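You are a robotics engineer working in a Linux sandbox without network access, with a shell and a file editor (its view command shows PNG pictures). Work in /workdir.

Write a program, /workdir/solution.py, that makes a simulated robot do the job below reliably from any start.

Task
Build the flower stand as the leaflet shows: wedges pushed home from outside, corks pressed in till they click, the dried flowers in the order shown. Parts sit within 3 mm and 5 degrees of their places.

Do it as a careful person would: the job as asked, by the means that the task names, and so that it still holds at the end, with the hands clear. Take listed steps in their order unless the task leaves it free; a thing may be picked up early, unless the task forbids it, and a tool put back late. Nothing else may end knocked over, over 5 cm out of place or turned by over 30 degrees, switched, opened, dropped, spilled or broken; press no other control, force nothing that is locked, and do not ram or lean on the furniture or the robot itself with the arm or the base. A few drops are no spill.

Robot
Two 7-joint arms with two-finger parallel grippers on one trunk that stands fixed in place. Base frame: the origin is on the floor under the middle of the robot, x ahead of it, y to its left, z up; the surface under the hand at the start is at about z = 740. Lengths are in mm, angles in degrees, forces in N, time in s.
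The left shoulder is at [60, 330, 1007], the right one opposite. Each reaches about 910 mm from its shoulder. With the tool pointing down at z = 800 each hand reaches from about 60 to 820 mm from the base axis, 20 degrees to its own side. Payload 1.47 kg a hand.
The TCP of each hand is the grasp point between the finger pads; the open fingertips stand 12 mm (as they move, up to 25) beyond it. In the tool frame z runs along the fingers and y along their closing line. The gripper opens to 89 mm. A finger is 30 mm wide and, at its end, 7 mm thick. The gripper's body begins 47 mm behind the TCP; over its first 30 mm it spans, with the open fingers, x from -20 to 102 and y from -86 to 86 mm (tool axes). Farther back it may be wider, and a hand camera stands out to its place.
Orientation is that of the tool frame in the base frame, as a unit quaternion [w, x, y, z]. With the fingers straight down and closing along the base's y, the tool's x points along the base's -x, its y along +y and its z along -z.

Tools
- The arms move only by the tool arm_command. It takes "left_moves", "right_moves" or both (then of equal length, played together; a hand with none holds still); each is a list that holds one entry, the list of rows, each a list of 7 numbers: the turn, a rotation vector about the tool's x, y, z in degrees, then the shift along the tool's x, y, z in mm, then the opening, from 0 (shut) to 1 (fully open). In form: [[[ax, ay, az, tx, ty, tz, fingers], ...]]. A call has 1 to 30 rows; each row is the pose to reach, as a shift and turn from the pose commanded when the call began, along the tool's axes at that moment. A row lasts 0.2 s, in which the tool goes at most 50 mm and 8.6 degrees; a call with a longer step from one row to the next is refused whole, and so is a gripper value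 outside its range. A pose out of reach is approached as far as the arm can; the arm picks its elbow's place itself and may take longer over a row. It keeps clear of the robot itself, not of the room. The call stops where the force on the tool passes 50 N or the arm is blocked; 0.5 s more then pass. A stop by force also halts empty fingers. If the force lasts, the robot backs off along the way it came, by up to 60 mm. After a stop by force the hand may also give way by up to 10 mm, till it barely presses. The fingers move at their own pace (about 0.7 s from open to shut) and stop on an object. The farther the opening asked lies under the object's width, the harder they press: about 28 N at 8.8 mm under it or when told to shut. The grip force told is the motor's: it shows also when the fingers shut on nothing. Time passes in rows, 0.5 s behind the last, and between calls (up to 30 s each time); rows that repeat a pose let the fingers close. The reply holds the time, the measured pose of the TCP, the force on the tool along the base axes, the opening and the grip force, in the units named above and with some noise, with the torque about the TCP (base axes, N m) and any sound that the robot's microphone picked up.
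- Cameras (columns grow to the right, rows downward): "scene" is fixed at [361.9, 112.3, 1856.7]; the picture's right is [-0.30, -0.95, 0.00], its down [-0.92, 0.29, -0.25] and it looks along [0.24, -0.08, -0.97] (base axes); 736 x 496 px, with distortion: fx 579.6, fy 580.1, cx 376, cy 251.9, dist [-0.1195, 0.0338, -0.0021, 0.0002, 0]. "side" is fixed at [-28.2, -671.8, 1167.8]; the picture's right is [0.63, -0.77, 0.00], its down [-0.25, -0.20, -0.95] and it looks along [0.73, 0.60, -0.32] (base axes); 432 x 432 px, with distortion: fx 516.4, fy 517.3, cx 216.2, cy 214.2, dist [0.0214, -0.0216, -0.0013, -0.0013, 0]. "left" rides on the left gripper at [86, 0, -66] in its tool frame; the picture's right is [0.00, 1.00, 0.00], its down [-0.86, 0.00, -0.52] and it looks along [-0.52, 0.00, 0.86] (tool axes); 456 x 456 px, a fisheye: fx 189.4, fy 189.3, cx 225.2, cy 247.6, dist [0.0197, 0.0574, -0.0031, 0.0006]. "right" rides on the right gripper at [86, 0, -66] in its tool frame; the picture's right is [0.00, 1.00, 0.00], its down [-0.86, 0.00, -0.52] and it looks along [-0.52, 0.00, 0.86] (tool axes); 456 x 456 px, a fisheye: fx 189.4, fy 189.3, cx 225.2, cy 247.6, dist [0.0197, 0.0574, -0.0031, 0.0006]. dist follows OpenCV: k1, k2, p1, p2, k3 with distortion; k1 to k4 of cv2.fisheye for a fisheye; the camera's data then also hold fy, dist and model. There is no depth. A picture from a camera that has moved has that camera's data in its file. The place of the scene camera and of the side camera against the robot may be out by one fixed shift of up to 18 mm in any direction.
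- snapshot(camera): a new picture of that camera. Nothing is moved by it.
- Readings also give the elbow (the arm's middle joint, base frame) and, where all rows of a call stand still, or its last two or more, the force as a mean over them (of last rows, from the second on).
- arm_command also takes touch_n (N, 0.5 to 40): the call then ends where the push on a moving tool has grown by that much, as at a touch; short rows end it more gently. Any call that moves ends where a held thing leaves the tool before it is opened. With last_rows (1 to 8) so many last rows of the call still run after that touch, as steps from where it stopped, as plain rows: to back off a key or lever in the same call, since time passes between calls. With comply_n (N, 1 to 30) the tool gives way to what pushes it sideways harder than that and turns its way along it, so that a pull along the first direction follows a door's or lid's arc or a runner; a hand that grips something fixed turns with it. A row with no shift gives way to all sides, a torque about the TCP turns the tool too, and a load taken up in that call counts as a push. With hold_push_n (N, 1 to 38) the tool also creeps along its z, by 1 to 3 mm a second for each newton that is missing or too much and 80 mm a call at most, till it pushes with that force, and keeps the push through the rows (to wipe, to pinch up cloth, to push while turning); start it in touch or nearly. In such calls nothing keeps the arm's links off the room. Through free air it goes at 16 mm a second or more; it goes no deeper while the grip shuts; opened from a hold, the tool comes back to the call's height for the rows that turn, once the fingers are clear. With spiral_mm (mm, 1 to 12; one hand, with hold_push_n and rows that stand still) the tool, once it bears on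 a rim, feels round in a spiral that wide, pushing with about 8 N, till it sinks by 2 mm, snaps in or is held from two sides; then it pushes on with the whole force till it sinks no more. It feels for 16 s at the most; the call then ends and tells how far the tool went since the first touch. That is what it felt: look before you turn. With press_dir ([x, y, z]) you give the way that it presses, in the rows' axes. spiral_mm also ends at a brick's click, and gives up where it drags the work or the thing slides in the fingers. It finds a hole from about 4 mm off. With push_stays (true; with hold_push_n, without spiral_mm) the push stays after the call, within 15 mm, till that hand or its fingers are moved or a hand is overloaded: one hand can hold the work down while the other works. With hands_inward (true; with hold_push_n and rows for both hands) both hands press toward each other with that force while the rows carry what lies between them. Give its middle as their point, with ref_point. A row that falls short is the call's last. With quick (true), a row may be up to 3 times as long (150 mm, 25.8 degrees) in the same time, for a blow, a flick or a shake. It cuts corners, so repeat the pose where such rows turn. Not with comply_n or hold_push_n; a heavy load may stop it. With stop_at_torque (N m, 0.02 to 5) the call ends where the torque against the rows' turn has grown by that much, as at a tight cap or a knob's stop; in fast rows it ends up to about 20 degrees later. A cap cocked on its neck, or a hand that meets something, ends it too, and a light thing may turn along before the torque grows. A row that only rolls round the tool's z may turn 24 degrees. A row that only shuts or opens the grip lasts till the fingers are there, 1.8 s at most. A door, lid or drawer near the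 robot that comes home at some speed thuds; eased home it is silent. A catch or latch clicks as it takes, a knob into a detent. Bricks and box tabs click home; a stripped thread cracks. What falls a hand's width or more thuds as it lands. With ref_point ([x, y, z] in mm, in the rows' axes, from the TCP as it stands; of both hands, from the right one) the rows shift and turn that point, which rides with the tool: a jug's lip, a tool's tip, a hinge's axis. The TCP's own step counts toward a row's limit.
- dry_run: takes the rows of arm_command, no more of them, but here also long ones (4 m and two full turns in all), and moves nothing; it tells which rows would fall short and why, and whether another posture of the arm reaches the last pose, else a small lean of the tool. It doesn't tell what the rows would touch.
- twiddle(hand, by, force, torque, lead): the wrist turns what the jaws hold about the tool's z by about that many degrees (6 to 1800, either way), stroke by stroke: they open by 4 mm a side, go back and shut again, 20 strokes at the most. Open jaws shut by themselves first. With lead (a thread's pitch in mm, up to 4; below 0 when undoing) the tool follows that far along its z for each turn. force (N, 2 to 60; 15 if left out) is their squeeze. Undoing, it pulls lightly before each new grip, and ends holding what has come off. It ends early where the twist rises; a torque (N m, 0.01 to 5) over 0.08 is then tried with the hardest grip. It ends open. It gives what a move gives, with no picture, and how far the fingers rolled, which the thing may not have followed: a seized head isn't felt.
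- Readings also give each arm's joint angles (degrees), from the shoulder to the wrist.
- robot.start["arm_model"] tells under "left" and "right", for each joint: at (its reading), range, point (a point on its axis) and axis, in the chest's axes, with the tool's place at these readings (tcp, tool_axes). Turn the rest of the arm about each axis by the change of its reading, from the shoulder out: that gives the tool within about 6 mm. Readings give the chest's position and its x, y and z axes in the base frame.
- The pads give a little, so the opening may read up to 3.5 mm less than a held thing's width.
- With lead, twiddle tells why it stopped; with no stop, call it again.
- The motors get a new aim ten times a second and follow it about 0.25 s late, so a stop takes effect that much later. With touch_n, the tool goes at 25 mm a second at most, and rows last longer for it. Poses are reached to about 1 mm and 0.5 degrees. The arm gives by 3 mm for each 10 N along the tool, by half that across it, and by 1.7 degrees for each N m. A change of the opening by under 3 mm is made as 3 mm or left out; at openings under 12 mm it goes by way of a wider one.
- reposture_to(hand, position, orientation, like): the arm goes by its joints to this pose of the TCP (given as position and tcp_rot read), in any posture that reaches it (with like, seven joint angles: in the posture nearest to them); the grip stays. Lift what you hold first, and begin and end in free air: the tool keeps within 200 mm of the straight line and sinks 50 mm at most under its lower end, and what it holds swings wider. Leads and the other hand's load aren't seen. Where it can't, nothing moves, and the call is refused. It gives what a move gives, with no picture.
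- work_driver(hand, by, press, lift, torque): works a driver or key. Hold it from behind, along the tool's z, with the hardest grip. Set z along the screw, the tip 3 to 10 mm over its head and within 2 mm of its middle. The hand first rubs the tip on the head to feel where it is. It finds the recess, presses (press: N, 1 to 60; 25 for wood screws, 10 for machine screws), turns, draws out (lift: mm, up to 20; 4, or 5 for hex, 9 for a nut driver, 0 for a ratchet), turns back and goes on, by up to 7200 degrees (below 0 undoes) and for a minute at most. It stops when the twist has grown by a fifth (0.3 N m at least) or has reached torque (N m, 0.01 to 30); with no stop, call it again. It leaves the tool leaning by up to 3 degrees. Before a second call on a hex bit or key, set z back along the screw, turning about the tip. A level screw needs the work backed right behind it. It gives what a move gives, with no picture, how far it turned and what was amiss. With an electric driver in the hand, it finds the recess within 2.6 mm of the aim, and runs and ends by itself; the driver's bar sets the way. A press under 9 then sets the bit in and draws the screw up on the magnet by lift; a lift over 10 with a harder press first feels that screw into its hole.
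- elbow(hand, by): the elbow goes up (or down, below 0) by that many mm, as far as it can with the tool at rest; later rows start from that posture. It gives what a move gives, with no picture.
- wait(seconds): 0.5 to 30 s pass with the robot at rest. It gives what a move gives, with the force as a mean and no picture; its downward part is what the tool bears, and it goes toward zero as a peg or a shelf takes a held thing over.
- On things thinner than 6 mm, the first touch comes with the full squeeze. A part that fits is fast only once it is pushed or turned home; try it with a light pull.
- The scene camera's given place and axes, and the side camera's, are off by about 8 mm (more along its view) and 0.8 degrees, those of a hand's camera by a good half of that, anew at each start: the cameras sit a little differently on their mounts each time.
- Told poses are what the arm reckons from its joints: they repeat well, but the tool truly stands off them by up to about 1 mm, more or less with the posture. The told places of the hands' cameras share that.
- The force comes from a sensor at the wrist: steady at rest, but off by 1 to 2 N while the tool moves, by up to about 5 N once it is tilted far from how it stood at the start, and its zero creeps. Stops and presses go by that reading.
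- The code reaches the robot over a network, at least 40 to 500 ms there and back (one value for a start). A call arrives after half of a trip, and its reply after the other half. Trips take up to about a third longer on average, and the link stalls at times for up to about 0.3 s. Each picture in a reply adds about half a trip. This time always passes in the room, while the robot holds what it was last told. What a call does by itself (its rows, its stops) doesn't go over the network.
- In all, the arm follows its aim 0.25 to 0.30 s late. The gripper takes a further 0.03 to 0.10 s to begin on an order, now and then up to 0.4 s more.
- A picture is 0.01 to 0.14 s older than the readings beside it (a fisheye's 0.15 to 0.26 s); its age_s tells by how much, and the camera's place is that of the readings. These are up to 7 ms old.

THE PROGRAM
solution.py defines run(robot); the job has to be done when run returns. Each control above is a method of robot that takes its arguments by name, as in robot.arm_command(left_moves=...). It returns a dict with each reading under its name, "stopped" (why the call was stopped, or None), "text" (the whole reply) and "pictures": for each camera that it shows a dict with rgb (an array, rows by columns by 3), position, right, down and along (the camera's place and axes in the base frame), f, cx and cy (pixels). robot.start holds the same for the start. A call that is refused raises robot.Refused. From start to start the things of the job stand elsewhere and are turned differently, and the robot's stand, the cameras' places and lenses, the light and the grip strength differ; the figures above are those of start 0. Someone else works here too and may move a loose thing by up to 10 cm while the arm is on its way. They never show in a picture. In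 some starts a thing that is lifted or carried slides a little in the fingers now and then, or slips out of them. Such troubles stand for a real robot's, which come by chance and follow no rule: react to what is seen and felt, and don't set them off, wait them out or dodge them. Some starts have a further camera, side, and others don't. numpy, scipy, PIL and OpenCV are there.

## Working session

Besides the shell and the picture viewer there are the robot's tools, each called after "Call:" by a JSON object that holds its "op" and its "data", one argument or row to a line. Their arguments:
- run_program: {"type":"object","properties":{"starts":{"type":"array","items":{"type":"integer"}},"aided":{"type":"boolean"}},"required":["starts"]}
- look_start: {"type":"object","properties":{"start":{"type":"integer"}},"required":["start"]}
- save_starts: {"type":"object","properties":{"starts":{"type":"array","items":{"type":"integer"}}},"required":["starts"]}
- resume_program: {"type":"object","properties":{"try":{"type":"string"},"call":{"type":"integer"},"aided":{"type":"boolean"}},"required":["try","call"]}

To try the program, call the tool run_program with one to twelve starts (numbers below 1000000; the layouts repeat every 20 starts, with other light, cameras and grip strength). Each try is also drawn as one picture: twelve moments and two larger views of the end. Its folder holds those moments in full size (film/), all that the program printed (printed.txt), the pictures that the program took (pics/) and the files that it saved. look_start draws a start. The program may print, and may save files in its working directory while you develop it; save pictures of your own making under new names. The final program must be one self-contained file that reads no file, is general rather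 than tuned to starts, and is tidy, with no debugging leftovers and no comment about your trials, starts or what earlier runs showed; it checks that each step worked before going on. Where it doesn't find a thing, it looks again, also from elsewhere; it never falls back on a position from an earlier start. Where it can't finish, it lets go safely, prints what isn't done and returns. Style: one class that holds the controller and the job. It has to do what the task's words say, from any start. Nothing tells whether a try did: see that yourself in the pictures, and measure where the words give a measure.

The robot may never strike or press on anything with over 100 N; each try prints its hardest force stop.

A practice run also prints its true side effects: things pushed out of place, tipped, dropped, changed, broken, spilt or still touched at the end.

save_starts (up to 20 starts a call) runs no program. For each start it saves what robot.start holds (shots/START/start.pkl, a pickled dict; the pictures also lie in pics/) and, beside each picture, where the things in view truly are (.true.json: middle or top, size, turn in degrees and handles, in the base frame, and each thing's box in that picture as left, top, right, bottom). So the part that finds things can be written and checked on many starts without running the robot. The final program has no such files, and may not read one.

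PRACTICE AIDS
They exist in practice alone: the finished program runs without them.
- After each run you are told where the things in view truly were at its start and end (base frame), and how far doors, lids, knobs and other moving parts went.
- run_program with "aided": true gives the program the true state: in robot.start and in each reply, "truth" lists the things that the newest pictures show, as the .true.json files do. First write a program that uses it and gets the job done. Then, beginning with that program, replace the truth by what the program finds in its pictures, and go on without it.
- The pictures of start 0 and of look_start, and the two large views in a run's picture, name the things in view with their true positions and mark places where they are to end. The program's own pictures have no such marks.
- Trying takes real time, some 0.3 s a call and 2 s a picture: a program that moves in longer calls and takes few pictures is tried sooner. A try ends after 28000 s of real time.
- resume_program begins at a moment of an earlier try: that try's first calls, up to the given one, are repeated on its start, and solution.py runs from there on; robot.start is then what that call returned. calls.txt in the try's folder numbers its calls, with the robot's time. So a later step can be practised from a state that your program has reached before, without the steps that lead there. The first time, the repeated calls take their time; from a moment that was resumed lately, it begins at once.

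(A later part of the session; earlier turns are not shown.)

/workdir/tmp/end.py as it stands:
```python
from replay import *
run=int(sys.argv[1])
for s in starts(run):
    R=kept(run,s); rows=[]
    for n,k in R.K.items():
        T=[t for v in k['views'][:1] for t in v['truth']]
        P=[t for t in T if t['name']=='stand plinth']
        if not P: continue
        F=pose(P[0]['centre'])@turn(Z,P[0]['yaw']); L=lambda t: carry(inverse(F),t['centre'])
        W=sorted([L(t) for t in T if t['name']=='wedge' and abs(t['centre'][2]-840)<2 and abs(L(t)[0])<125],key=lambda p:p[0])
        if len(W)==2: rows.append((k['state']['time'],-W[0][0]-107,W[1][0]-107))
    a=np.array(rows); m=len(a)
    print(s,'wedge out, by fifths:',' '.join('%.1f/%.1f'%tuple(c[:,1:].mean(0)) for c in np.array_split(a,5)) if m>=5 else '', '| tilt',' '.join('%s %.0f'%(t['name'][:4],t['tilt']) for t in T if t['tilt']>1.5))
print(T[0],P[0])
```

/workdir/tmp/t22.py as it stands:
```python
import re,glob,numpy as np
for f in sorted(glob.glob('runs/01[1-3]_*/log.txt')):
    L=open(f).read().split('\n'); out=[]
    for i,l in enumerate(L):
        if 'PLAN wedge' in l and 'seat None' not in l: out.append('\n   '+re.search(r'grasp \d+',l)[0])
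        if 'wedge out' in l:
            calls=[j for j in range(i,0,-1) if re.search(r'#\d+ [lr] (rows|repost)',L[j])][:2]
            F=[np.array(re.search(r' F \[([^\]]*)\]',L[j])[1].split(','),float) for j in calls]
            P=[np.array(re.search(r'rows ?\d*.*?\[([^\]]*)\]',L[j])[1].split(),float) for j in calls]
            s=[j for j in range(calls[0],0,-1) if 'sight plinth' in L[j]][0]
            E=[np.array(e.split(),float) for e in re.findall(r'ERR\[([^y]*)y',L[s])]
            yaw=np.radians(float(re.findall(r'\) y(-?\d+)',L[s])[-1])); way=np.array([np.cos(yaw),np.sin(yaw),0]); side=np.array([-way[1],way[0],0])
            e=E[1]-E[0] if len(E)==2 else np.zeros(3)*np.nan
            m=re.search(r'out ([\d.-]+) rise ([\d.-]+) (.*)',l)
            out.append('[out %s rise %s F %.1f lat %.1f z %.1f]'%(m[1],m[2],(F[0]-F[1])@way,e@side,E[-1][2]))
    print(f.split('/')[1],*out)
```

```bash
cd /workdir; grep -h SETBACK runs/01[23]_*/log.txt | sed 's/.*SETBACK //' | cut -c1-60 | sort | uniq -c | sort -rn | head -40; grep -h 'lowered tube' runs/01[23]_*/log.txt | awk '{print int($5/5)*5}' | sort -n | uniq -c
```

```text
     13 the fingers missed the cork
     11 the cork did not click
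      8 no way was found to move the bunny tail
      7 no way was found to move the tube
      7 debug time limit
      6 the wedge is not home
      6 the cork is not where it was
      5 the hand met something on its way
      5 the bunny tail does not go in
      4 the tube is not where it was
      3 the stand or the load has moved
      3 the sign is not where it was
      3 the post slipped out of the fingers
      3 the pale rail slipped out of the fingers
      3 the cork slipped out of the fingers
      2 there is no clear way
      2 the wedge slipped out of the fingers
      1 the wedge is not in its seat
      1 the wedge does not go in
      1 the tube slipped out of the fingers
      1 the stand is not to be made out
      1 the sign slipped out of the fingers
      1 the sign does not go in
      1 the fingers missed the lavender
      1 the dark rail slipped out of the fingers
      1 the bunny tail slipped out of the fingers
      1 the bunny tail is not in its seat
      1 the billy button is not where it was
      1 a pose is out of reach
     90 0
      1 10
      1 30
      2 60
      3 65
```

Call:
{"op": "run_program", "data": {
  "starts": [127,128,136,137,135,138,122,124,126,129,130,139],
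  "aided": true
}}

```text
start 127: the program ran to its end; ended at 1545 s after 576 calls; force stops 0; side effects: none; picture: runs/014_start127/film.png
truly, at the start (base frame, mm): stand plinth middle [678.0, 122.0, 751.0], turned 38.0 degrees; slate sign middle [493.0, -167.0, 763.0], turned -86.0 degrees; stepped post middle [596.0, 316.0, 802.0], turned 9.0 degrees; stepped post middle [813.0, 334.0, 748.0], turned 14.0 degrees; dark rail middle [608.0, 491.0, 761.0], turned -3.0 degrees; pale rail middle [604.0, 406.0, 761.0], turned -3.0 degrees; wedge middle [516.0, -141.0, 758.0], turned 83.0 degrees; wedge middle [523.0, -286.0, 758.0], turned 81.0 degrees; glass tube middle [598.0, -230.0, 794.0], turned -81.0 degrees; glass tube middle [493.0, 18.0, 753.0], turned -1.0 degrees; glass tube middle [745.0, -220.0, 786.0], turned 142.0 degrees; glass tube middle [461.0, -95.0, 794.0], turned 166.0 degrees; lavender stem middle [696.0, -180.0, 830.0], turned -86.0 degrees; billy button stem middle [688.0, -69.0, 819.0], turned -86.0 degrees; globe amaranth stem middle [699.0, -236.0, 820.0], turned -86.0 degrees; bunny tail stem middle [692.0, -125.0, 826.0], turned -86.0 degrees
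truly, at the end (base frame, mm): stand plinth middle [532.0, 124.0, 751.0], turned -43.0 degrees; slate sign middle [506.0, 97.0, 767.0], turned -43.0 degrees; stepped post middle [469.0, 209.0, 800.0], turned -44.0 degrees; stepped post middle [620.0, 66.0, 800.0], turned -44.0 degrees; dark rail middle [544.0, 137.0, 787.0], turned -43.0 degrees; pale rail middle [545.0, 137.0, 825.0], turned -44.0 degrees; wedge middle [622.0, 63.0, 840.0], turned -43.0 degrees; wedge middle [467.0, 211.0, 840.0], turned 136.0 degrees; glass tube middle [560.0, 121.0, 808.0], turned 18.0 degrees; glass tube middle [593.0, 92.0, 808.0], turned -118.0 degrees; glass tube middle [497.0, 182.0, 808.0], turned -76.0 degrees; glass tube middle [528.0, 152.0, 808.0], turned -138.0 degrees; lavender stem middle [496.0, 181.0, 848.0], turned 28.0 degrees; billy button stem middle [529.0, 151.0, 837.0], turned 43.0 degrees; globe amaranth stem middle [560.0, 121.0, 838.0], turned 7.0 degrees; bunny tail stem middle [594.0, 91.0, 844.0], turned -21.0 degrees
The flower stand is built.
t 1544.5 setbacks 2

start 128: the program ran to its end; ended at 1249 s after 509 calls; force stops 0; side effects: none; picture: runs/014_start128/film.png
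truly, at the start (base frame, mm): stand plinth middle [569.0, 44.0, 751.0], turned -154.0 degrees; slate sign middle [500.0, -220.0, 763.0], turned -90.0 degrees; stepped post middle [488.0, 258.0, 802.0], turned 151.0 degrees; stepped post middle [542.0, 253.0, 802.0], turned -179.0 degrees; dark rail middle [562.0, 458.0, 761.0], turned 1.0 degrees; pale rail middle [563.0, 373.0, 761.0], turned 1.0 degrees; wedge middle [461.0, -182.0, 755.0], turned 167.0 degrees; wedge middle [501.0, -358.0, 743.0], turned -159.0 degrees; glass tube middle [592.0, -110.0, 794.0], turned 69.0 degrees; glass tube middle [722.0, -88.0, 786.0], turned 31.0 degrees; glass tube middle [549.0, -86.0, 786.0], turned -96.0 degrees; glass tube middle [744.0, -306.0, 786.0], turned -163.0 degrees; lavender stem middle [702.0, -246.0, 830.0], turned -90.0 degrees; billy button stem middle [701.0, -134.0, 819.0], turned -90.0 degrees; globe amaranth stem middle [701.0, -302.0, 820.0], turned -90.0 degrees; bunny tail stem middle [701.0, -190.0, 826.0], turned -90.0 degrees
truly, at the end (base frame, mm): stand plinth middle [513.0, 60.0, 751.0], turned -76.0 degrees; slate sign middle [476.0, 50.0, 767.0], turned -75.0 degrees; stepped post middle [557.0, -36.0, 800.0], turned 104.0 degrees; stepped post middle [505.0, 165.0, 800.0], turned -76.0 degrees; dark rail middle [531.0, 64.0, 787.0], turned 104.0 degrees; pale rail middle [531.0, 64.0, 825.0], turned 104.0 degrees; wedge middle [504.0, 168.0, 840.0], turned 105.0 degrees; wedge middle [558.0, -39.0, 840.0], turned -76.0 degrees; glass tube middle [526.0, 85.0, 808.0], turned 95.0 degrees; glass tube middle [548.0, 0.0, 808.0], turned 7.0 degrees; glass tube middle [536.0, 43.0, 808.0], turned -74.0 degrees; glass tube middle [514.0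, 129.0, 808.0], turned -62.0 degrees; lavender stem middle [514.0, 129.0, 848.0], turned 178.0 degrees; billy button stem middle [526.0, 85.0, 837.0], turned 57.0 degrees; globe amaranth stem middle [536.0, 43.0, 838.0], turned -28.0 degrees; bunny tail stem middle [549.0, 0.0, 844.0], turned -41.0 degrees
The flower stand is built.
t 1248.6 setbacks 1

start 136: the program ran to its end; ended at 1219 s after 444 calls; force stops 0; side effects: none; picture: runs/014_start136/film.png
truly, at the start (base frame, mm): stand plinth middle [574.0, -19.0, 751.0], turned -160.0 degrees; slate sign middle [500.0, -270.0, 763.0], turned -90.0 degrees; stepped post middle [594.0, 216.0, 802.0], turned 108.0 degrees; stepped post middle [715.0, 197.0, 802.0], turned 74.0 degrees; dark rail middle [651.0, 384.0, 761.0], turned -15.0 degrees; pale rail middle [630.0, 302.0, 761.0], turned -15.0 degrees; wedge middle [461.0, -198.0, 755.0], turned -144.0 degrees; wedge middle [456.0, -173.0, 747.0], turned -31.0 degrees; glass tube middle [723.0, -402.0, 786.0], turned -152.0 degrees; glass tube middle [550.0, -454.0, 753.0], turned -179.0 degrees; glass tube middle [690.0, -441.0, 753.0], turned -179.0 degrees; glass tube middle [743.0, -317.0, 786.0], turned -169.0 degrees; lavender stem middle [702.0, -297.0, 830.0], turned -90.0 degrees; billy button stem middle [702.0, -185.0, 819.0], turned -90.0 degrees; globe amaranth stem middle [702.0, -353.0, 820.0], turned -90.0 degrees; bunny tail stem middle [702.0, -241.0, 826.0], turned -90.0 degrees
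truly, at the end (base frame, mm): stand plinth middle [545.0, 45.0, 751.0], turned -59.0 degrees; slate sign middle [512.0, 26.0, 767.0], turned -59.0 degrees; stepped post middle [614.0, -34.0, 800.0], turned -59.0 degrees; stepped post middle [506.0, 143.0, 800.0], turned 121.0 degrees; dark rail middle [560.0, 54.0, 787.0], turned -58.0 degrees; pale rail middle [560.0, 54.0, 825.0], turned -59.0 degrees; wedge middle [616.0, -37.0, 840.0], turned -59.0 degrees; wedge middle [505.0, 146.0, 840.0], turned 121.0 degrees; glass tube middle [572.0, 36.0, 808.0], turned -131.0 degrees; glass tube middle [548.0, 73.0, 808.0], turned -53.0 degrees; glass tube middle [595.0, -1.0, 808.0], turned 109.0 degrees; glass tube middle [526.0, 110.0, 808.0], turned 149.0 degrees; lavender stem middle [526.0, 109.0, 848.0], turned -6.0 degrees; billy button stem middle [548.0, 73.0, 837.0], turned -53.0 degrees; globe amaranth stem middle [572.0, 36.0, 838.0], turned -88.0 degrees; bunny tail stem middle [595.0, -1.0, 844.0], turned -67.0 degrees
The flower stand is built.
t 1219.3 setbacks 0

start 137: the program ran to its end; ended at 1273 s after 505 calls; force stops 0; side effects: none; picture: runs/014_start137/film.png
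truly, at the start (base frame, mm): stand plinth middle [651.0, 73.0, 751.0], turned 17.0 degrees; slate sign middle [550.0, -220.0, 763.0], turned -90.0 degrees; stepped post middle [857.0, 255.0, 748.0], turned -1.0 degrees; stepped post middle [670.0, 261.0, 802.0], turned 159.0 degrees; dark rail middle [650.0, 425.0, 761.0], turned 0.0 degrees; pale rail middle [650.0, 340.0, 761.0], turned 0.0 degrees; wedge middle [706.0, -91.0, 750.0], turned 175.0 degrees; wedge middle [574.0, -237.0, 758.0], turned -94.0 degrees; glass tube middle [601.0, -88.0, 786.0], turned 131.0 degrees; glass tube middle [540.0, -85.0, 786.0], turned -165.0 degrees; glass tube middle [791.0, -344.0, 786.0], turned -93.0 degrees; glass tube middle [667.0, -397.0, 752.0], turned -4.0 degrees; lavender stem middle [752.0, -246.0, 830.0], turned -90.0 degrees; billy button stem middle [751.0, -134.0, 819.0], turned -90.0 degrees; globe amaranth stem middle [751.0, -302.0, 820.0], turned -90.0 degrees; bunny tail stem middle [751.0, -190.0, 826.0], turned -90.0 degrees
truly, at the end (base frame, mm): stand plinth middle [558.0, 67.0, 751.0], turned -64.0 degrees; slate sign middle [523.0, 51.0, 767.0], turned -64.0 degrees; stepped post middle [619.0, -19.0, 800.0], turned -64.0 degrees; stepped post middle [529.0, 168.0, 800.0], turned 116.0 degrees; dark rail middle [574.0, 75.0, 787.0], turned -64.0 degrees; pale rail middle [574.0, 75.0, 825.0], turned -64.0 degrees; wedge middle [621.0, -22.0, 840.0], turned -65.0 degrees; wedge middle [527.0, 171.0, 840.0], turned 116.0 degrees; glass tube middle [564.0, 95.0, 808.0], turned 158.0 degrees; glass tube middle [584.0, 55.0, 808.0], turned -148.0 degrees; glass tube middle [546.0, 134.0, 808.0], turned -47.0 degrees; glass tube middle [603.0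, 16.0, 808.0], turned -169.0 degrees; lavender stem middle [544.0, 134.0, 848.0], turned -71.0 degrees; billy button stem middle [564.0, 95.0, 837.0], turned 15.0 degrees; globe amaranth stem middle [584.0, 55.0, 838.0], turned -83.0 degrees; bunny tail stem middle [603.0, 17.0, 844.0], turned -70.0 degrees
The flower stand is built.
t 1272.6 setbacks 2

start 135: the program ran to its end; ended at 1294 s after 500 calls; force stops 0; side effects: none; picture: runs/014_start135/film.png
truly, at the start (base frame, mm): stand plinth middle [624.0, 178.0, 751.0], turned 160.0 degrees; slate sign middle [500.0, -170.0, 763.0], turned -90.0 degrees; stepped post middle [488.0, 341.0, 802.0], turned 167.0 degrees; stepped post middle [714.0, 334.0, 802.0], turned 143.0 degrees; dark rail middle [589.0, 502.0, 761.0], turned 2.0 degrees; pale rail middle [592.0, 417.0, 761.0], turned 2.0 degrees; wedge middle [614.0, -30.0, 743.0], turned 26.0 degrees; wedge middle [460.0, -282.0, 743.0], turned 90.0 degrees; glass tube middle [457.0, -227.0, 786.0], turned -161.0 degrees; glass tube middle [589.0, -353.0, 753.0], turned -4.0 degrees; glass tube middle [457.0, -175.0, 786.0], turned 146.0 degrees; glass tube middle [704.0, -303.0, 786.0], turned -84.0 degrees; lavender stem middle [702.0, -196.0, 830.0], turned -90.0 degrees; billy button stem middle [701.0, -84.0, 819.0], turned -90.0 degrees; globe amaranth stem middle [701.0, -252.0, 820.0], turned -90.0 degrees; bunny tail stem middle [701.0, -140.0, 826.0], turned -90.0 degrees
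truly, at the end (base frame, mm): stand plinth middle [534.0, 116.0, 751.0], turned -55.0 degrees; slate sign middle [502.0, 95.0, 767.0], turned -55.0 degrees; stepped post middle [608.0, 40.0, 800.0], turned -56.0 degrees; stepped post middle [490.0, 211.0, 800.0], turned 124.0 degrees; dark rail middle [549.0, 126.0, 787.0], turned -55.0 degrees; pale rail middle [549.0, 126.0, 825.0], turned -56.0 degrees; wedge middle [488.0, 214.0, 840.0], turned 124.0 degrees; wedge middle [609.0, 38.0, 840.0], turned -56.0 degrees; glass tube middle [586.0, 72.0, 808.0], turned -95.0 degrees; glass tube middle [561.0, 107.0, 808.0], turned 122.0 degrees; glass tube middle [536.0, 144.0, 808.0], turned -168.0 degrees; glass tube middle [511.0, 180.0, 808.0], turned -79.0 degrees; lavender stem middle [513.0, 180.0, 848.0], turned -37.0 degrees; billy button stem middle [536.0, 144.0, 837.0], turned 10.0 degrees; globe amaranth stem middle [560.0, 108.0, 838.0], turned 16.0 degrees; bunny tail stem middle [585.0, 73.0, 844.0], turned -50.0 degrees
The flower stand is built.
t 1294.2 setbacks 0

start 138: the program ran to its end; ended at 997 s after 435 calls; force stops 0; side effects: none; picture: runs/014_start138/film.png
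truly, at the start (base frame, mm): stand plinth middle [712.0, 25.0, 751.0], turned 115.0 degrees; slate sign middle [500.0, -270.0, 763.0], turned -90.0 degrees; stepped post middle [462.0, 223.0, 802.0], turned 81.0 degrees; stepped post middle [811.0, 228.0, 758.0], turned -86.0 degrees; dark rail middle [578.0, 396.0, 761.0], turned -1.0 degrees; pale rail middle [576.0, 311.0, 761.0], turned -1.0 degrees; wedge middle [494.0, -132.0, 754.0], turned -79.0 degrees; wedge middle [454.0, -325.0, 754.0], turned 21.0 degrees; glass tube middle [598.0, -198.0, 794.0], turned -127.0 degrees; glass tube middle [522.0, -190.0, 794.0], turned -64.0 degrees; glass tube middle [635.0, -298.0, 794.0], turned -90.0 degrees; glass tube middle [497.0, -453.0, 753.0], turned 0.0 degrees; lavender stem middle [702.0, -296.0, 830.0], turned -90.0 degrees; billy button stem middle [701.0, -184.0, 819.0], turned -90.0 degrees; globe amaranth stem middle [701.0, -352.0, 820.0], turned -90.0 degrees; bunny tail stem middle [702.0, -240.0, 826.0], turned -90.0 degrees
truly, at the end (base frame, mm): stand plinth middle [556.0, 27.0, 751.0], turned -52.0 degrees; slate sign middle [526.0, 4.0, 767.0], turned -53.0 degrees; stepped post middle [634.0, -45.0, 800.0], turned 128.0 degrees; stepped post middle [507.0, 120.0, 800.0], turned 128.0 degrees; dark rail middle [571.0, 38.0, 787.0], turned -52.0 degrees; pale rail middle [571.0, 38.0, 825.0], turned -52.0 degrees; wedge middle [636.0, -47.0, 840.0], turned -53.0 degrees; wedge middle [505.0, 123.0, 840.0], turned 128.0 degrees; glass tube middle [531.0, 90.0, 808.0], turned -118.0 degrees; glass tube middle [585.0, 20.0, 808.0], turned -88.0 degrees; glass tube middle [612.0, -15.0, 808.0], turned -96.0 degrees; glass tube middle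 [558.0, 55.0, 808.0], turned -102.0 degrees; lavender stem middle [530.0, 90.0, 848.0], turned -93.0 degrees; billy button stem middle [558.0, 54.0, 837.0], turned -43.0 degrees; globe amaranth stem middle [585.0, 19.0, 838.0], turned -72.0 degrees; bunny tail stem middle [612.0, -15.0, 844.0], turned -56.0 degrees
The flower stand is built.
t 996.5 setbacks 0

start 122: the program ran to its end; ended at 876 s after 411 calls; force stops 0; side effects: none; picture: runs/014_start122/film.png
truly, at the start (base frame, mm): stand plinth middle [610.0, -82.0, 751.0], turned -173.0 degrees; slate sign middle [550.0, -320.0, 763.0], turned -90.0 degrees; stepped post middle [547.0, 112.0, 794.0], turned -162.0 degrees; stepped post middle [601.0, 184.0, 802.0], turned 82.0 degrees; dark rail middle [628.0, 370.0, 761.0], turned 0.0 degrees; pale rail middle [628.0, 285.0, 761.0], turned 0.0 degrees; wedge middle [505.0, -387.0, 750.0], turned 53.0 degrees; wedge middle [576.0, -374.0, 758.0], turned -99.0 degrees; glass tube middle [649.0, -241.0, 794.0], turned 57.0 degrees; glass tube middle [685.0, -292.0, 794.0], turned -90.0 degrees; glass tube middle [648.0, -359.0, 794.0], turned 124.0 degrees; glass tube middle [675.0, -455.0, 786.0], turned 91.0 degrees; lavender stem middle [752.0, -346.0, 830.0], turned -90.0 degrees; billy button stem middle [751.0, -234.0, 819.0], turned -90.0 degrees; globe amaranth stem middle [751.0, -402.0, 820.0], turned -90.0 degrees; bunny tail stem middle [752.0, -290.0, 826.0], turned -90.0 degrees
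truly, at the end (base frame, mm): stand plinth middle [581.0, -30.0, 751.0], turned -71.0 degrees; slate sign middle [545.0, -42.0, 767.0], turned 109.0 degrees; stepped post middle [632.0, -122.0, 800.0], turned -71.0 degrees; stepped post middle [564.0, 74.0, 800.0], turned 109.0 degrees; dark rail middle [598.0, -24.0, 787.0], turned -71.0 degrees; pale rail middle [598.0, -24.0, 825.0], turned -71.0 degrees; wedge middle [564.0, 77.0, 840.0], turned 109.0 degrees; wedge middle [633.0, -125.0, 840.0], turned -71.0 degrees; glass tube middle [591.0, -3.0, 808.0], turned 62.0 degrees; glass tube middle [577.0, 38.0, 808.0], turned -29.0 degrees; glass tube middle [620.0, -87.0, 808.0], turned 177.0 degrees; glass tube middle [606.0, -45.0, 808.0], turned -171.0 degrees; lavender stem middle [577.0, 39.0, 848.0], turned -162.0 degrees; billy button stem middle [591.0, -3.0, 837.0], turned 9.0 degrees; globe amaranth stem middle [606.0, -45.0, 838.0], turned -52.0 degrees; bunny tail stem middle [621.0, -87.0, 844.0], turned -49.0 degrees
The flower stand is built.
t 876.1 setbacks 0

start 124: the program ran to its end; ended at 909 s after 421 calls; force stops 0; side effects: none; picture: runs/014_start124/film.png
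truly, at the start (base frame, mm): stand plinth middle [662.0, 113.0, 751.0], turned 70.0 degrees; slate sign middle [500.0, -170.0, 763.0], turned -90.0 degrees; stepped post middle [566.0, 317.0, 802.0], turned 175.0 degrees; stepped post middle [735.0, 327.0, 794.0], turned 8.0 degrees; dark rail middle [562.0, 481.0, 761.0], turned -2.0 degrees; pale rail middle [558.0, 396.0, 761.0], turned -2.0 degrees; wedge middle [452.0, -179.0, 754.0], turned -11.0 degrees; wedge middle [595.0, -298.0, 756.0], turned 77.0 degrees; glass tube middle [635.0, -86.0, 794.0], turned -90.0 degrees; glass tube middle [635.0, -142.0, 794.0], turned -90.0 degrees; glass tube middle [596.0, -215.0, 794.0], turned -173.0 degrees; glass tube middle [635.0, -254.0, 794.0], turned -90.0 degrees; lavender stem middle [702.0, -196.0, 830.0], turned -90.0 degrees; billy button stem middle [701.0, -84.0, 819.0], turned -90.0 degrees; globe amaranth stem middle [701.0, -252.0, 820.0], turned -90.0 degrees; bunny tail stem middle [701.0, -140.0, 826.0], turned -90.0 degrees
truly, at the end (base frame, mm): stand plinth middle [514.0, 121.0, 751.0], turned -46.0 degrees; slate sign middle [487.0, 94.0, 767.0], turned -46.0 degrees; stepped post middle [454.0, 208.0, 800.0], turned -46.0 degrees; stepped post middle [599.0, 59.0, 800.0], turned -46.0 degrees; dark rail middle [526.0, 133.0, 787.0], turned -46.0 degrees; pale rail middle [526.0, 133.0, 825.0], turned -46.0 degrees; wedge middle [601.0, 57.0, 840.0], turned -46.0 degrees; wedge middle [452.0, 210.0, 840.0], turned 134.0 degrees; glass tube middle [542.0, 118.0, 808.0], turned 9.0 degrees; glass tube middle [510.0, 149.0, 808.0], turned -82.0 degrees; glass tube middle [572.0, 86.0, 808.0], turned -152.0 degrees; glass tube middle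 [480.0, 181.0, 808.0], turned 46.0 degrees; lavender stem middle [481.0, 182.0, 848.0], turned -22.0 degrees; billy button stem middle [511.0, 149.0, 837.0], turned -4.0 degrees; globe amaranth stem middle [542.0, 117.0, 838.0], turned 9.0 degrees; bunny tail stem middle [573.0, 86.0, 844.0], turned -37.0 degrees
The flower stand is built.
t 908.5 setbacks 0

start 126: the program ran to its end; ended at 1265 s after 523 calls; force stops 0; side effects: none; picture: runs/014_start126/film.png
truly, at the start (base frame, mm): stand plinth middle [643.0, 23.0, 751.0], turned 58.0 degrees; slate sign middle [500.0, -270.0, 763.0], turned -90.0 degrees; stepped post middle [461.0, 222.0, 794.0], turned 103.0 degrees; stepped post middle [649.0, 268.0, 802.0], turned -81.0 degrees; dark rail middle [657.0, 406.0, 761.0], turned -1.0 degrees; pale rail middle [656.0, 321.0, 761.0], turned -1.0 degrees; wedge middle [462.0, -183.0, 756.0], turned 169.0 degrees; wedge middle [667.0, -318.0, 758.0], turned 77.0 degrees; glass tube middle [455.0, -397.0, 786.0], turned -129.0 degrees; glass tube middle [743.0, -237.0, 786.0], turned -166.0 degrees; glass tube middle [473.0, -341.0, 794.0], turned -151.0 degrees; glass tube middle [518.0, -403.0, 786.0], turned -76.0 degrees; lavender stem middle [702.0, -296.0, 830.0], turned -90.0 degrees; billy button stem middle [701.0, -184.0, 819.0], turned -90.0 degrees; globe amaranth stem middle [701.0, -352.0, 820.0], turned -90.0 degrees; bunny tail stem middle [702.0, -240.0, 826.0], turned -90.0 degrees
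truly, at the end (base frame, mm): stand plinth middle [562.0, 52.0, 751.0], turned -51.0 degrees; slate sign middle [532.0, 28.0, 767.0], turned -51.0 degrees; stepped post middle [642.0, -17.0, 800.0], turned -51.0 degrees; stepped post middle [510.0, 144.0, 800.0], turned 130.0 degrees; dark rail middle [576.0, 63.0, 787.0], turned -50.0 degrees; pale rail middle [576.0, 63.0, 825.0], turned -50.0 degrees; wedge middle [507.0, 146.0, 840.0], turned 130.0 degrees; wedge middle [643.0, -20.0, 840.0], turned -51.0 degrees; glass tube middle [618.0, 13.0, 808.0], turned -56.0 degrees; glass tube middle [533.0, 114.0, 808.0], turned 173.0 degrees; glass tube middle [590.0, 47.0, 808.0], turned -63.0 degrees; glass tube middle [561.0, 80.0, 808.0], turned -13.0 degrees; lavender stem middle [532.0, 114.0, 848.0], turned 39.0 degrees; billy button stem middle [561.0, 80.0, 837.0], turned -39.0 degrees; globe amaranth stem middle [590.0, 47.0, 838.0], turned -128.0 degrees; bunny tail stem middle [618.0, 13.0, 844.0], turned -42.0 degrees
The flower stand is built.
t 1265.3 setbacks 1

start 129: the program ran to its end; ended at 1587 s after 669 calls; force stops 0; side effects: none; picture: runs/014_start129/film.png
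truly, at the start (base frame, mm): stand plinth middle [561.0, 39.0, 751.0], turned 108.0 degrees; slate sign middle [500.0, -270.0, 763.0], turned -90.0 degrees; stepped post middle [723.0, 205.0, 794.0], turned 5.0 degrees; stepped post middle [590.0, 218.0, 802.0], turned -93.0 degrees; dark rail middle [555.0, 405.0, 761.0], turned 3.0 degrees; pale rail middle [559.0, 320.0, 761.0], turned 3.0 degrees; wedge middle [673.0, -300.0, 758.0], turned 89.0 degrees; wedge middle [455.0, -391.0, 743.0], turned 109.0 degrees; glass tube middle [482.0, -101.0, 753.0], turned 13.0 degrees; glass tube middle [699.0, -104.0, 753.0], turned -15.0 degrees; glass tube middle [596.0, -178.0, 794.0], turned 92.0 degrees; glass tube middle [659.0, -404.0, 786.0], turned -18.0 degrees; lavender stem middle [702.0, -296.0, 830.0], turned -90.0 degrees; billy button stem middle [701.0, -184.0, 819.0], turned -90.0 degrees; globe amaranth stem middle [701.0, -352.0, 820.0], turned -90.0 degrees; bunny tail stem middle [702.0, -240.0, 826.0], turned -90.0 degrees
truly, at the end (base frame, mm): stand plinth middle [471.0, 34.0, 751.0], turned -88.0 degrees; slate sign middle [433.0, 32.0, 767.0], turned -88.0 degrees; stepped post middle [492.0, -70.0, 800.0], turned 92.0 degrees; stepped post middle [486.0, 138.0, 800.0], turned -88.0 degrees; dark rail middle [489.0, 34.0, 787.0], turned -88.0 degrees; pale rail middle [489.0, 34.0, 825.0], turned -88.0 degrees; wedge middle [486.0, 141.0, 840.0], turned 92.0 degrees; wedge middle [492.0, -73.0, 840.0], turned -88.0 degrees; glass tube middle [490.0, 12.0, 808.0], turned -76.0 degrees; glass tube middle [492.0, -32.0, 808.0], turned -77.0 degrees; glass tube middle [489.0, 55.0, 808.0], turned 106.0 degrees; glass tube middle [488.0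, 99.0, 808.0], turned 55.0 degrees; lavender stem middle [488.0, 98.0, 848.0], turned 167.0 degrees; billy button stem middle [489.0, 55.0, 837.0], turned -93.0 degrees; globe amaranth stem middle [491.0, 12.0, 838.0], turned -47.0 degrees; bunny tail stem middle [492.0, -33.0, 844.0], turned -65.0 degrees
The flower stand is built.
t 1587.4 setbacks 4

start 130: the program ran to its end; ended at 1087 s after 507 calls; force stops 0; side effects: none; picture: runs/014_start130/film.png
truly, at the start (base frame, mm): stand plinth middle [681.0, 54.0, 751.0], turned 111.0 degrees; slate sign middle [550.0, -220.0, 763.0], turned -90.0 degrees; stepped post middle [536.0, 256.0, 802.0], turned -70.0 degrees; stepped post middle [614.0, 273.0, 802.0], turned -73.0 degrees; dark rail middle [622.0, 444.0, 761.0], turned -6.0 degrees; pale rail middle [612.0, 359.0, 761.0], turned -6.0 degrees; wedge middle [568.0, -157.0, 758.0], turned 63.0 degrees; wedge middle [711.0, -352.0, 750.0], turned -155.0 degrees; glass tube middle [522.0, -134.0, 794.0], turned -8.0 degrees; glass tube middle [685.0, -192.0, 794.0], turned -90.0 degrees; glass tube middle [685.0, -248.0, 794.0], turned -90.0 degrees; glass tube middle [791.0, -349.0, 786.0], turned 4.0 degrees; lavender stem middle [751.0, -247.0, 830.0], turned -90.0 degrees; billy button stem middle [751.0, -135.0, 819.0], turned -90.0 degrees; globe amaranth stem middle [751.0, -303.0, 820.0], turned -90.0 degrees; bunny tail stem middle [751.0, -191.0, 826.0], turned -90.0 degrees
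truly, at the end (base frame, mm): stand plinth middle [568.0, 42.0, 751.0], turned -59.0 degrees; slate sign middle [536.0, 22.0, 767.0], turned -59.0 degrees; stepped post middle [637.0, -37.0, 800.0], turned 121.0 degrees; stepped post middle [529.0, 140.0, 800.0], turned -59.0 degrees; dark rail middle [584.0, 52.0, 787.0], turned -59.0 degrees; pale rail middle [583.0, 52.0, 825.0], turned -59.0 degrees; wedge middle [528.0, 143.0, 840.0], turned 121.0 degrees; wedge middle [639.0, -39.0, 840.0], turned -59.0 degrees; glass tube middle [572.0, 71.0, 808.0], turned 0.0 degrees; glass tube middle [549.0, 109.0, 808.0], turned -30.0 degrees; glass tube middle [595.0, 33.0, 808.0], turned 6.0 degrees; glass tube middle [618.0, -5.0, 808.0], turned 57.0 degrees; lavender stem middle [548.0, 108.0, 848.0], turned 72.0 degrees; billy button stem middle [572.0, 70.0, 837.0], turned 18.0 degrees; globe amaranth stem middle [595.0, 33.0, 838.0], turned -34.0 degrees; bunny tail stem middle [618.0, -4.0, 844.0], turned -51.0 degrees
The flower stand is built.
t 1086.8 setbacks 2

start 139: the program ran to its end; ended at 1011 s after 450 calls; force stops 0; side effects: none; picture: runs/014_start139/film.png
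truly, at the start (base frame, mm): stand plinth middle [656.0, 95.0, 751.0], turned 166.0 degrees; slate sign middle [500.0, -170.0, 763.0], turned -90.0 degrees; stepped post middle [622.0, 293.0, 802.0], turned 21.0 degrees; stepped post middle [732.0, 258.0, 802.0], turned -176.0 degrees; dark rail middle [643.0, 434.0, 761.0], turned -12.0 degrees; pale rail middle [625.0, 351.0, 761.0], turned -12.0 degrees; wedge middle [451.0, -166.0, 743.0], turned -69.0 degrees; wedge middle [497.0, -218.0, 758.0], turned 167.0 degrees; glass tube middle [595.0, -282.0, 794.0], turned 140.0 degrees; glass tube middle [635.0, -142.0, 794.0], turned -90.0 degrees; glass tube middle [635.0, -198.0, 794.0], turned -90.0 degrees; glass tube middle [744.0, -292.0, 786.0], turned 172.0 degrees; lavender stem middle [702.0, -196.0, 830.0], turned -90.0 degrees; billy button stem middle [701.0, -84.0, 819.0], turned -90.0 degrees; globe amaranth stem middle [701.0, -252.0, 820.0], turned -90.0 degrees; bunny tail stem middle [701.0, -140.0, 826.0], turned -90.0 degrees
truly, at the end (base frame, mm): stand plinth middle [495.0, 128.0, 751.0], turned -103.0 degrees; slate sign middle [459.0, 137.0, 767.0], turned -103.0 degrees; stepped post middle [490.0, 23.0, 800.0], turned 77.0 degrees; stepped post middle [536.0, 225.0, 800.0], turned 77.0 degrees; dark rail middle [513.0, 124.0, 787.0], turned -103.0 degrees; pale rail middle [513.0, 124.0, 825.0], turned -103.0 degrees; wedge middle [537.0, 228.0, 840.0], turned 78.0 degrees; wedge middle [489.0, 20.0, 840.0], turned -103.0 degrees; glass tube middle [509.0, 104.0, 808.0], turned 180.0 degrees; glass tube middle [498.0, 61.0, 808.0], turned -141.0 degrees; glass tube middle [529.0, 189.0, 808.0], turned -59.0 degrees; glass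 tube middle [518.0, 147.0, 808.0], turned -108.0 degrees; lavender stem middle [528.0, 190.0, 848.0], turned -179.0 degrees; billy button stem middle [518.0, 146.0, 837.0], turned 94.0 degrees; globe amaranth stem middle [508.0, 103.0, 838.0], turned -6.0 degrees; bunny tail stem middle [498.0, 61.0, 844.0], turned -38.0 degrees
The flower stand is built.
t 1011.2 setbacks 2
```

```bash
cd /workdir; ./py tmp/end.py 14 | cut -c1-260; grep SETBACK runs/014_start*/log.txt | cut -c10-140; python3 tmp/t22.py | sed -n '/014/,$p' | head -0; sed -i 's/01\[1-3\]_/01[4-9]_/' tmp/t22.py; python3 tmp/t22.py | cut -c1-260
```

```text
122 wedge out, by fifths: 1.5/0.5 -0.3/0.6 0.3/0.6 0.9/0.7 0.7/0.4 | tilt lave 4 bill 5 glob 5 bunn 5
124 wedge out, by fifths: 2.4/0.3 1.3/-0.1 1.6/-0.8 1.2/-0.1 0.5/0.0 | tilt lave 3 bill 2 glob 5 bunn 3
126 wedge out, by fifths: -0.4/2.5 -0.0/1.0 0.9/0.2 1.8/-0.1 1.1/0.1 | tilt lave 5 bill 5 glob 6 bunn 5
127 wedge out, by fifths: -0.5/2.0 0.0/0.6 0.5/1.2 0.9/1.2 0.3/0.8 | tilt lave 2 bill 6 glob 5 bunn 3
128 wedge out, by fifths: 0.2/2.5 -0.2/0.8 -0.2/1.6 0.6/1.9 0.8/1.5 | tilt lave 6 bill 5 glob 4 bunn 3
129 wedge out, by fifths: 1.5/0.3 0.2/1.0 0.0/1.2 0.5/1.3 -0.6/1.5 | tilt bill 4 glob 3 bunn 3
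130 wedge out, by fifths: 2.1/0.6 0.3/1.0 0.7/0.9 0.1/1.6 0.3/1.0 | tilt lave 7 bill 6 glob 3 bunn 3
135 wedge out, by fifths: 2.8/1.1 -0.3/1.0 0.1/1.1 0.5/1.2 0.4/0.9 | tilt lave 2 bill 6 glob 2 bunn 5
136 wedge out, by fifths: 2.4/0.7 0.9/0.6 1.2/0.5 0.4/1.0 0.3/0.9 | tilt lave 2 bill 5 glob 4 bunn 5
137 wedge out, by fifths: 0.7/1.0 -0.3/0.6 0.1/1.3 1.1/0.5 1.2/0.3 | tilt glas 2 lave 8 bill 5 glob 6 bunn 3
138 wedge out, by fifths: 1.0/0.9 -0.4/1.7 -0.3/1.3 -0.3/1.7 -0.4/1.4 | tilt lave 6 bill 5 glob 6 bunn 6
139 wedge out, by fifths: 2.0/-0.4 0.7/-0.1 1.5/0.6 1.8/0.6 1.5/0.3 | tilt lave 2 bill 6 glob 6 bunn 4
{'name': 'stand plinth', 'centre': [495.0, 128.0, 751.0], 'size': [244.0, 100.0, 22.0], 'yaw': -103.0, 'tilt': 0, 'foot_top_z': [740.0, 762.0]} {'name': 'stand plinth', 'centre': [495.0, 128.0, 751.0], 'size': [244.0, 100.0, 22.0], 'yaw': -103.0, 'tilt': 0, 'f
start126/log.txt: 205.9 SETBACK the stand or the load has moved
start127/log.txt:  99.2 SETBACK the post slipped out of the fingers
start127/log.txt: 247.4 SETBACK the post slipped out of the fingers
start128/log.txt: 416.0 SETBACK the fingers missed the wedge
start129/log.txt: 753.9 SETBACK the tube slipped out of the fingers
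start129/log.txt:1097.7 SETBACK the cork slipped out of the fingers
start129/log.txt:1384.1 SETBACK the globe amaranth slipped out of the fingers
start129/log.txt:1418.6 SETBACK no way was found to move the globe amaranth
start130/log.txt: 713.3 SETBACK the cork slipped out of the fingers
start130/log.txt: 874.6 SETBACK the stand or the load has moved
start137/log.txt: 557.6 SETBACK the fingers missed the tube
start137/log.txt:1036.4 SETBACK the hand did not get there
start139/log.txt: 613.8 SETBACK the cork is not where it was
start139/log.txt: 693.7 SETBACK the cork did not click
014_start122 
   grasp 2 [out 6.5 rise -0.2 F 0.2 lat 1.2 z 0.0] 
   grasp 13 [out 6.9 rise 0.1 F 0.3 lat -0.9 z -0.6]
014_start124 
   grasp 0 [out 23.9 rise 0.1 F 1.9 lat -1.0 z 0.4] [out 15.8 rise 0.6 F 0.1 lat -1.2 z 0.6] [out 24.1 rise -0.2 F 2.9 lat -0.1 z -0.9] [out 6.8 rise -0.2 F -0.4 lat 0.2 z -0.6] 
   grasp 0 [out 6.6 rise 0.5 F 0.4 lat -0.9 z 0.6]
014_start126 
   grasp 4 [out 6.6 rise 0.2 F 0.1 lat 0.6 z 0.5] 
   grasp 0 [out 6.2 rise -0.1 F 0.1 lat -0.2 z -0.4]
014_start127 
   grasp 14 [out 7.0 rise -0.6 F -0.1 lat -0.1 z 0.6] 
   grasp 19 [out 7.4 rise 0.6 F -0.2 lat -0.4 z -0.2]
014_start128 
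   grasp 0 [out 6.5 rise 0.5 F 0.1 lat 0.4 z 0.1] 
   grasp 15 [out 7.7 rise 0.0 F -0.2 lat -0.8 z -0.3]
014_start129 
   grasp 2 [out 7.2 rise -0.2 F -0.4 lat 1.0 z -0.7] 
   grasp 8 [out 6.9 rise 0.2 F -0.0 lat 0.1 z -0.3]
014_start130 
   grasp 20 [out 6.8 rise 0.6 F 0.1 lat -0.2 z 0.4] 
   grasp 0 [out 7.0 rise 0.4 F 0.0 lat 0.5 z 1.0]
014_start135 
   grasp 2 [out 20.0 rise 0.6 F 2.7 lat 0.1 z 0.7] [out 6.7 rise 0.4 F 0.2 lat -0.4 z 0.3] 
   grasp 0 [out 13.9 rise -0.1 F -0.1 lat -0.3 z -0.4] [out 7.2 rise -0.1 F -0.0 lat 0.1 z 0.4]
014_start136 
   grasp 4 [out 7.0 rise 2.0 F -0.5 lat 0.6 z -0.6] 
   grasp 0 [out 6.1 rise 3.4 F -0.2 lat -0.6 z 2.6]
014_start137 
   grasp 12 [out 7.0 rise -0.2 F 0.1 lat -0.3 z -0.2] 
   grasp 3 [out 6.3 rise 0.1 F 0.0 lat -0.0 z -0.5]
014_start138 
   grasp 0 [out 6.3 rise 1.4 F 0.1 lat 0.2 z 1.3] 
   grasp 2 [out 7.4 rise 0.5 F 0.2 lat -0.1 z 0.9]
014_start139 
   grasp 9 [out 24.1 rise 0.0 F 2.0 lat 0.0 z 0.5] [out 6.9 rise -0.4 F -0.0 lat 0.4 z 0.7] 
   grasp 0 [out 6.6 rise 0.0 F 0.2 lat 0.9 z -0.3]
```

View /workdir/runs/014_start129/film.png

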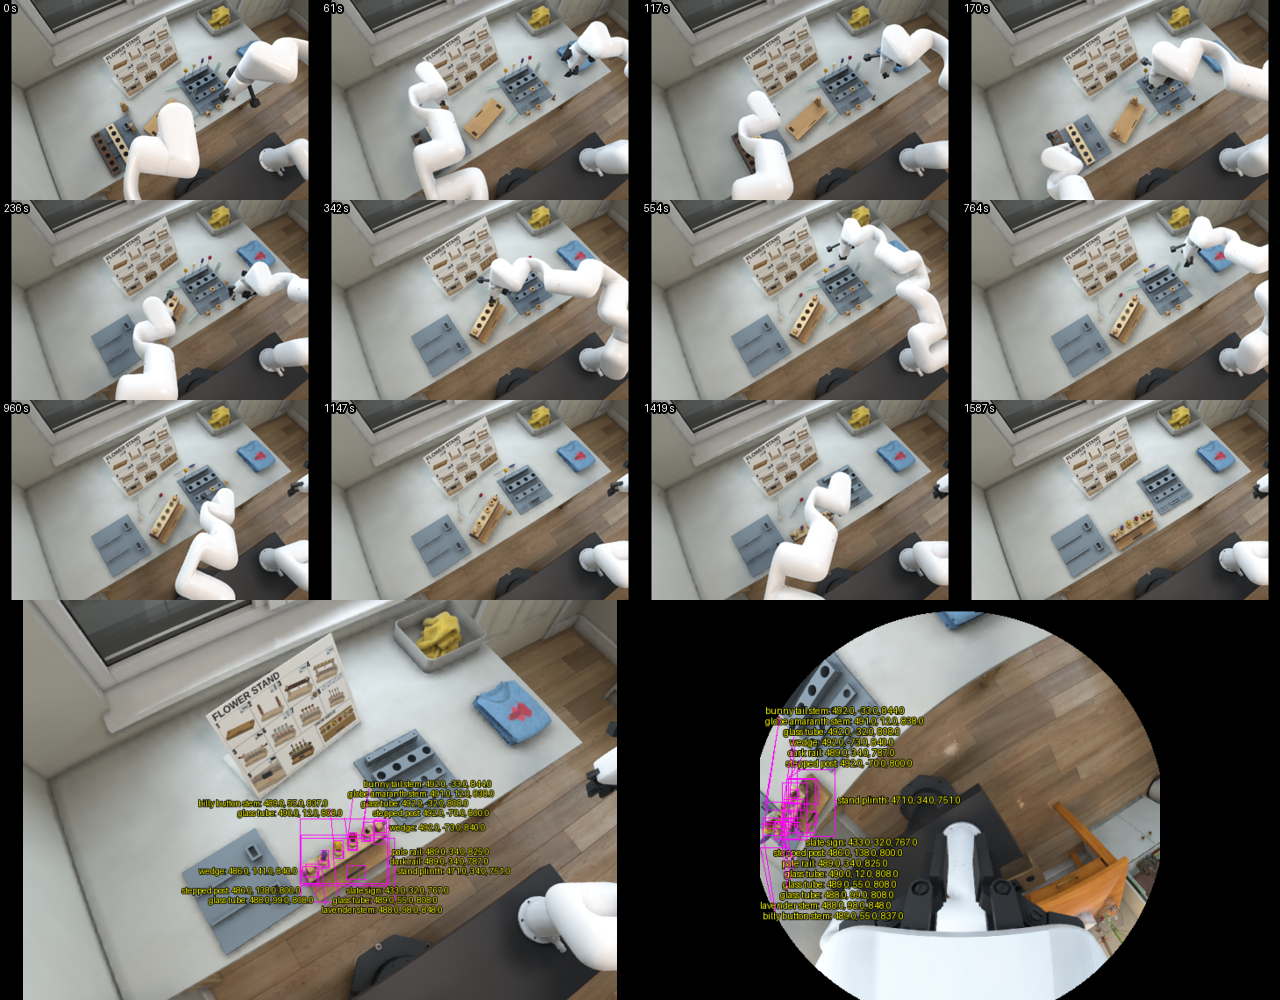

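```bash
cd /workdir; W=200 ./lg.py 14 128 385 450 | cut -c1-230; echo ------; W=200 ./lg.py 14 137 530 580 | cut -c1-230; echo -----;  W=200 ./lg.py 14 137 1015 1050 j | cut -c1-230
```

```text
388 #157 l r24 [427.8 -64.8 824.] l25 w 88.8
#158Ll  k27 search wedge 120 52 [442.6 -58.8 744.1] fill 0.64 edges 0.72 False
 inspect wedge (442.6 -58.8 744.1) y-138 t92 ERR[-0.4 0.2 1.1 y0 t2]
 way out wedge 1722 [0.6] []
 PLAN wedge left seat None cost 26.5 grasp 32 [443. -59. 744.] park [434. -84. 740.]
407 #159 l r24 [449.3 -65.8 826.3] l1 w 46.4
#160Ll  k28 confirm wedge edges 0.69 fill 0.78 moved 0.5
 confirm wedge (442.7 -59.0 743.7) y-138 t91 ERR[-0.3 0.0 0.7 y0 t1]
411 #161 l r14 t3 [448.7 -64.2 765.] l2 w 46.4
413 #162 l r1 [448.3 -64.6 765.4] l2 w 0.0
416 #163 l r7 [449.9 -66.2 825.8] l2 w 45.6
 SETBACK the fingers missed the wedge
418 #164 l r1 [449.3 -66. 850.5] l2 w 88.8
422 #165 l repost [430. -49.1 850.2] l25 w 88.8
423 #166 l r1 [430.9 -48.5 824.5] l25 w 88.8
#167Ll 425 #168 l r1 [430.7 -48.3 824.5] l25 w 88.8
428 #169 l repost [430.7 -68.5 824.4] l25 w 88.8
#170Ll 433 #171 l r21 [427.4 -46.3 824.] l0 w 88.8
#172Ll  k29 search wedge 113 70 [437.2 23.7 744.1] fill 0.77 edges 0.75 False
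 inspect wedge (437.2 23.7 744.1) y-128 t91 ERR[0.2 -0.3 1.1 y0 t1]
440 #173 l r23 [258.7 458.5 1082.] l0 w 88.8
442 #174 r r1 [259. -459.9 1078.1] l0 w 88.8
444 #175 r repost [444.8 -222. 1002.7] l15 w 88.8
446 #176 r repost [433.9 8.8 850.1] l25 w 88.8
447 #177 r r1 [434.8 7.8 825.2] l25 w 88.8
#178Lr 
------
543 #221 r r22 [657.4 -440.1 862.7] l23 w 32.1
548 #222 r r22 [660.9 -469.4 823.7] l30 w 32.1
#223Lr  k42 confirm tube edges 0.38 fill 0.76 moved 0.9
 confirm tube (667.7 -397.0 752.5) y-94 t90L ERR[0.7 -0.0 0.5 y0 t0]
552 #224 r r13 t3 [665. -446.4 779.1] l30 w 32.1 TOUCH13
553 #225 r r2 t4 [665.1 -441.2 771.3] l30 w 32.1
555 #226 r r1 [665.2 -441.2 771.4] l30 w 0.0
558 #227 r r7 [663.7 -471.6 823.8] l30 w 32.1
 SETBACK the fingers missed the tube
560 #228 r r4 [664. -471.8 898.9] l30 w 88.8
561 #229 r repost [659.2 -427.8 873.] l14 w 88.8
562 #230 r repost [657.4 -414.5 911.6] l0 w 88.8
#231Lr 569 #232 r r24 [676.5 -445.6 906.8] l25 w 88.8
#233Lr 574 #234 r r17 [621.6 -413.7 905.9] l25 w 88.8
#235Lr  k43 tray parts tray [0.66] [-0.3 -0.1 -0.]
 tube ends 0.92
 search tube 118 117 [622.2 -443.4 752.5] fill 0.91 edges 0.73 True
 inspect tube (622.2 -443.4 752.5) y-179 t90L ERR[0.2 -0.4 0.5 y0 t-0]
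577 #236 r r1 [621.6 -413.7 906.] l25 w 88.8
579 #237 r repost [597.5 -485.6 906.2] l25 w 88.8
#238Lr 
-----
1015 #407 r r18 t3 [528.1 147.3 884.] l90 J [76 69 -15 59 -70 93 126] w 2.7
 lowered lavender left 1.0 [0. 0. 0.]
1018 #408 r r7 [478.8 180.8 883.2] l90 J [79 73 -14 50 -68 100 122] w 18.9
#409Lr  k78 sight 0.55 0.53 0.41 0.28 moved 0.4 plin 0.67/29 pale 0.55/61 dark 0.36/30 post 0.33/18 post 0.35/20 lave 0.50/47 tube 0.18/8 tube 0.19/14 tube 0.11/12 tube 0.08/7 cork 0.40/26 cork 0.62/32 cork 0
 sight plinth (557.4 67.8 751.0) y-64 t0L ERR[-0.6 0.8 0.0 y-0 t0] | wedge (620.3 -20.6 840.2) y-64 t0L ERR[-0.7 1.4 0.2 y-0 t0]
 check lave 0.51/0.75
 PLAN billy button left seat 0 cost 7.6 grasp 2 [752. -133. 879.]
1024 #410 r r18 [585.4 -212.8 1043.1] l55 J [46 26 -16 84 -43 95 76] w 18.9
1028 #411 r r18 [260.7 -460. 1079.4] l0 J [18 -57 -27 135 -23 98 34] w 18.9
1030 #412 l r1 [260.3 460.5 1079.4] l0 J [-25 -48 -5 137 -4 90 7] w 15.9
1032 #413 l repost [595.8 194.1 1037.7] l37 J [-12 4 15 108 39 60 -62] w 15.9
1035 #414 l repost [725. -62.8 892.6] l76 J [-5 57 40 80 81 30 -130] w 15.9
1036 #415 l r1 [726.4 -64. 877.4] l77 J [-6 60 42 79 83 30 -135] w 15.9 stopped in row 1 (left hand): the arm was blocked (forearm on something outside); the commanded pose is now th
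 SETBACK the hand did not get there
 PLAN billy button left seat 0 cost 6.8 grasp 3 [752. -133. 879.]
1042 #416 l r23 [725.7 -62.9 898.3] l76 J [-4 55 38 80 84 31 -32] w 15.9
1048 #417 l r23 [725.2 -61.7 867.1] l76 J [-2 58 35 79 86 33 47] w 15.9
#418Ll  k79 confirm billy button edges 0.57 fill 0.74 moved 0.3
 confirm billy button (751.4 -135.1 819.1) y110 t2 ERR[0.4 -0.1 0.1 y0 t1]
```

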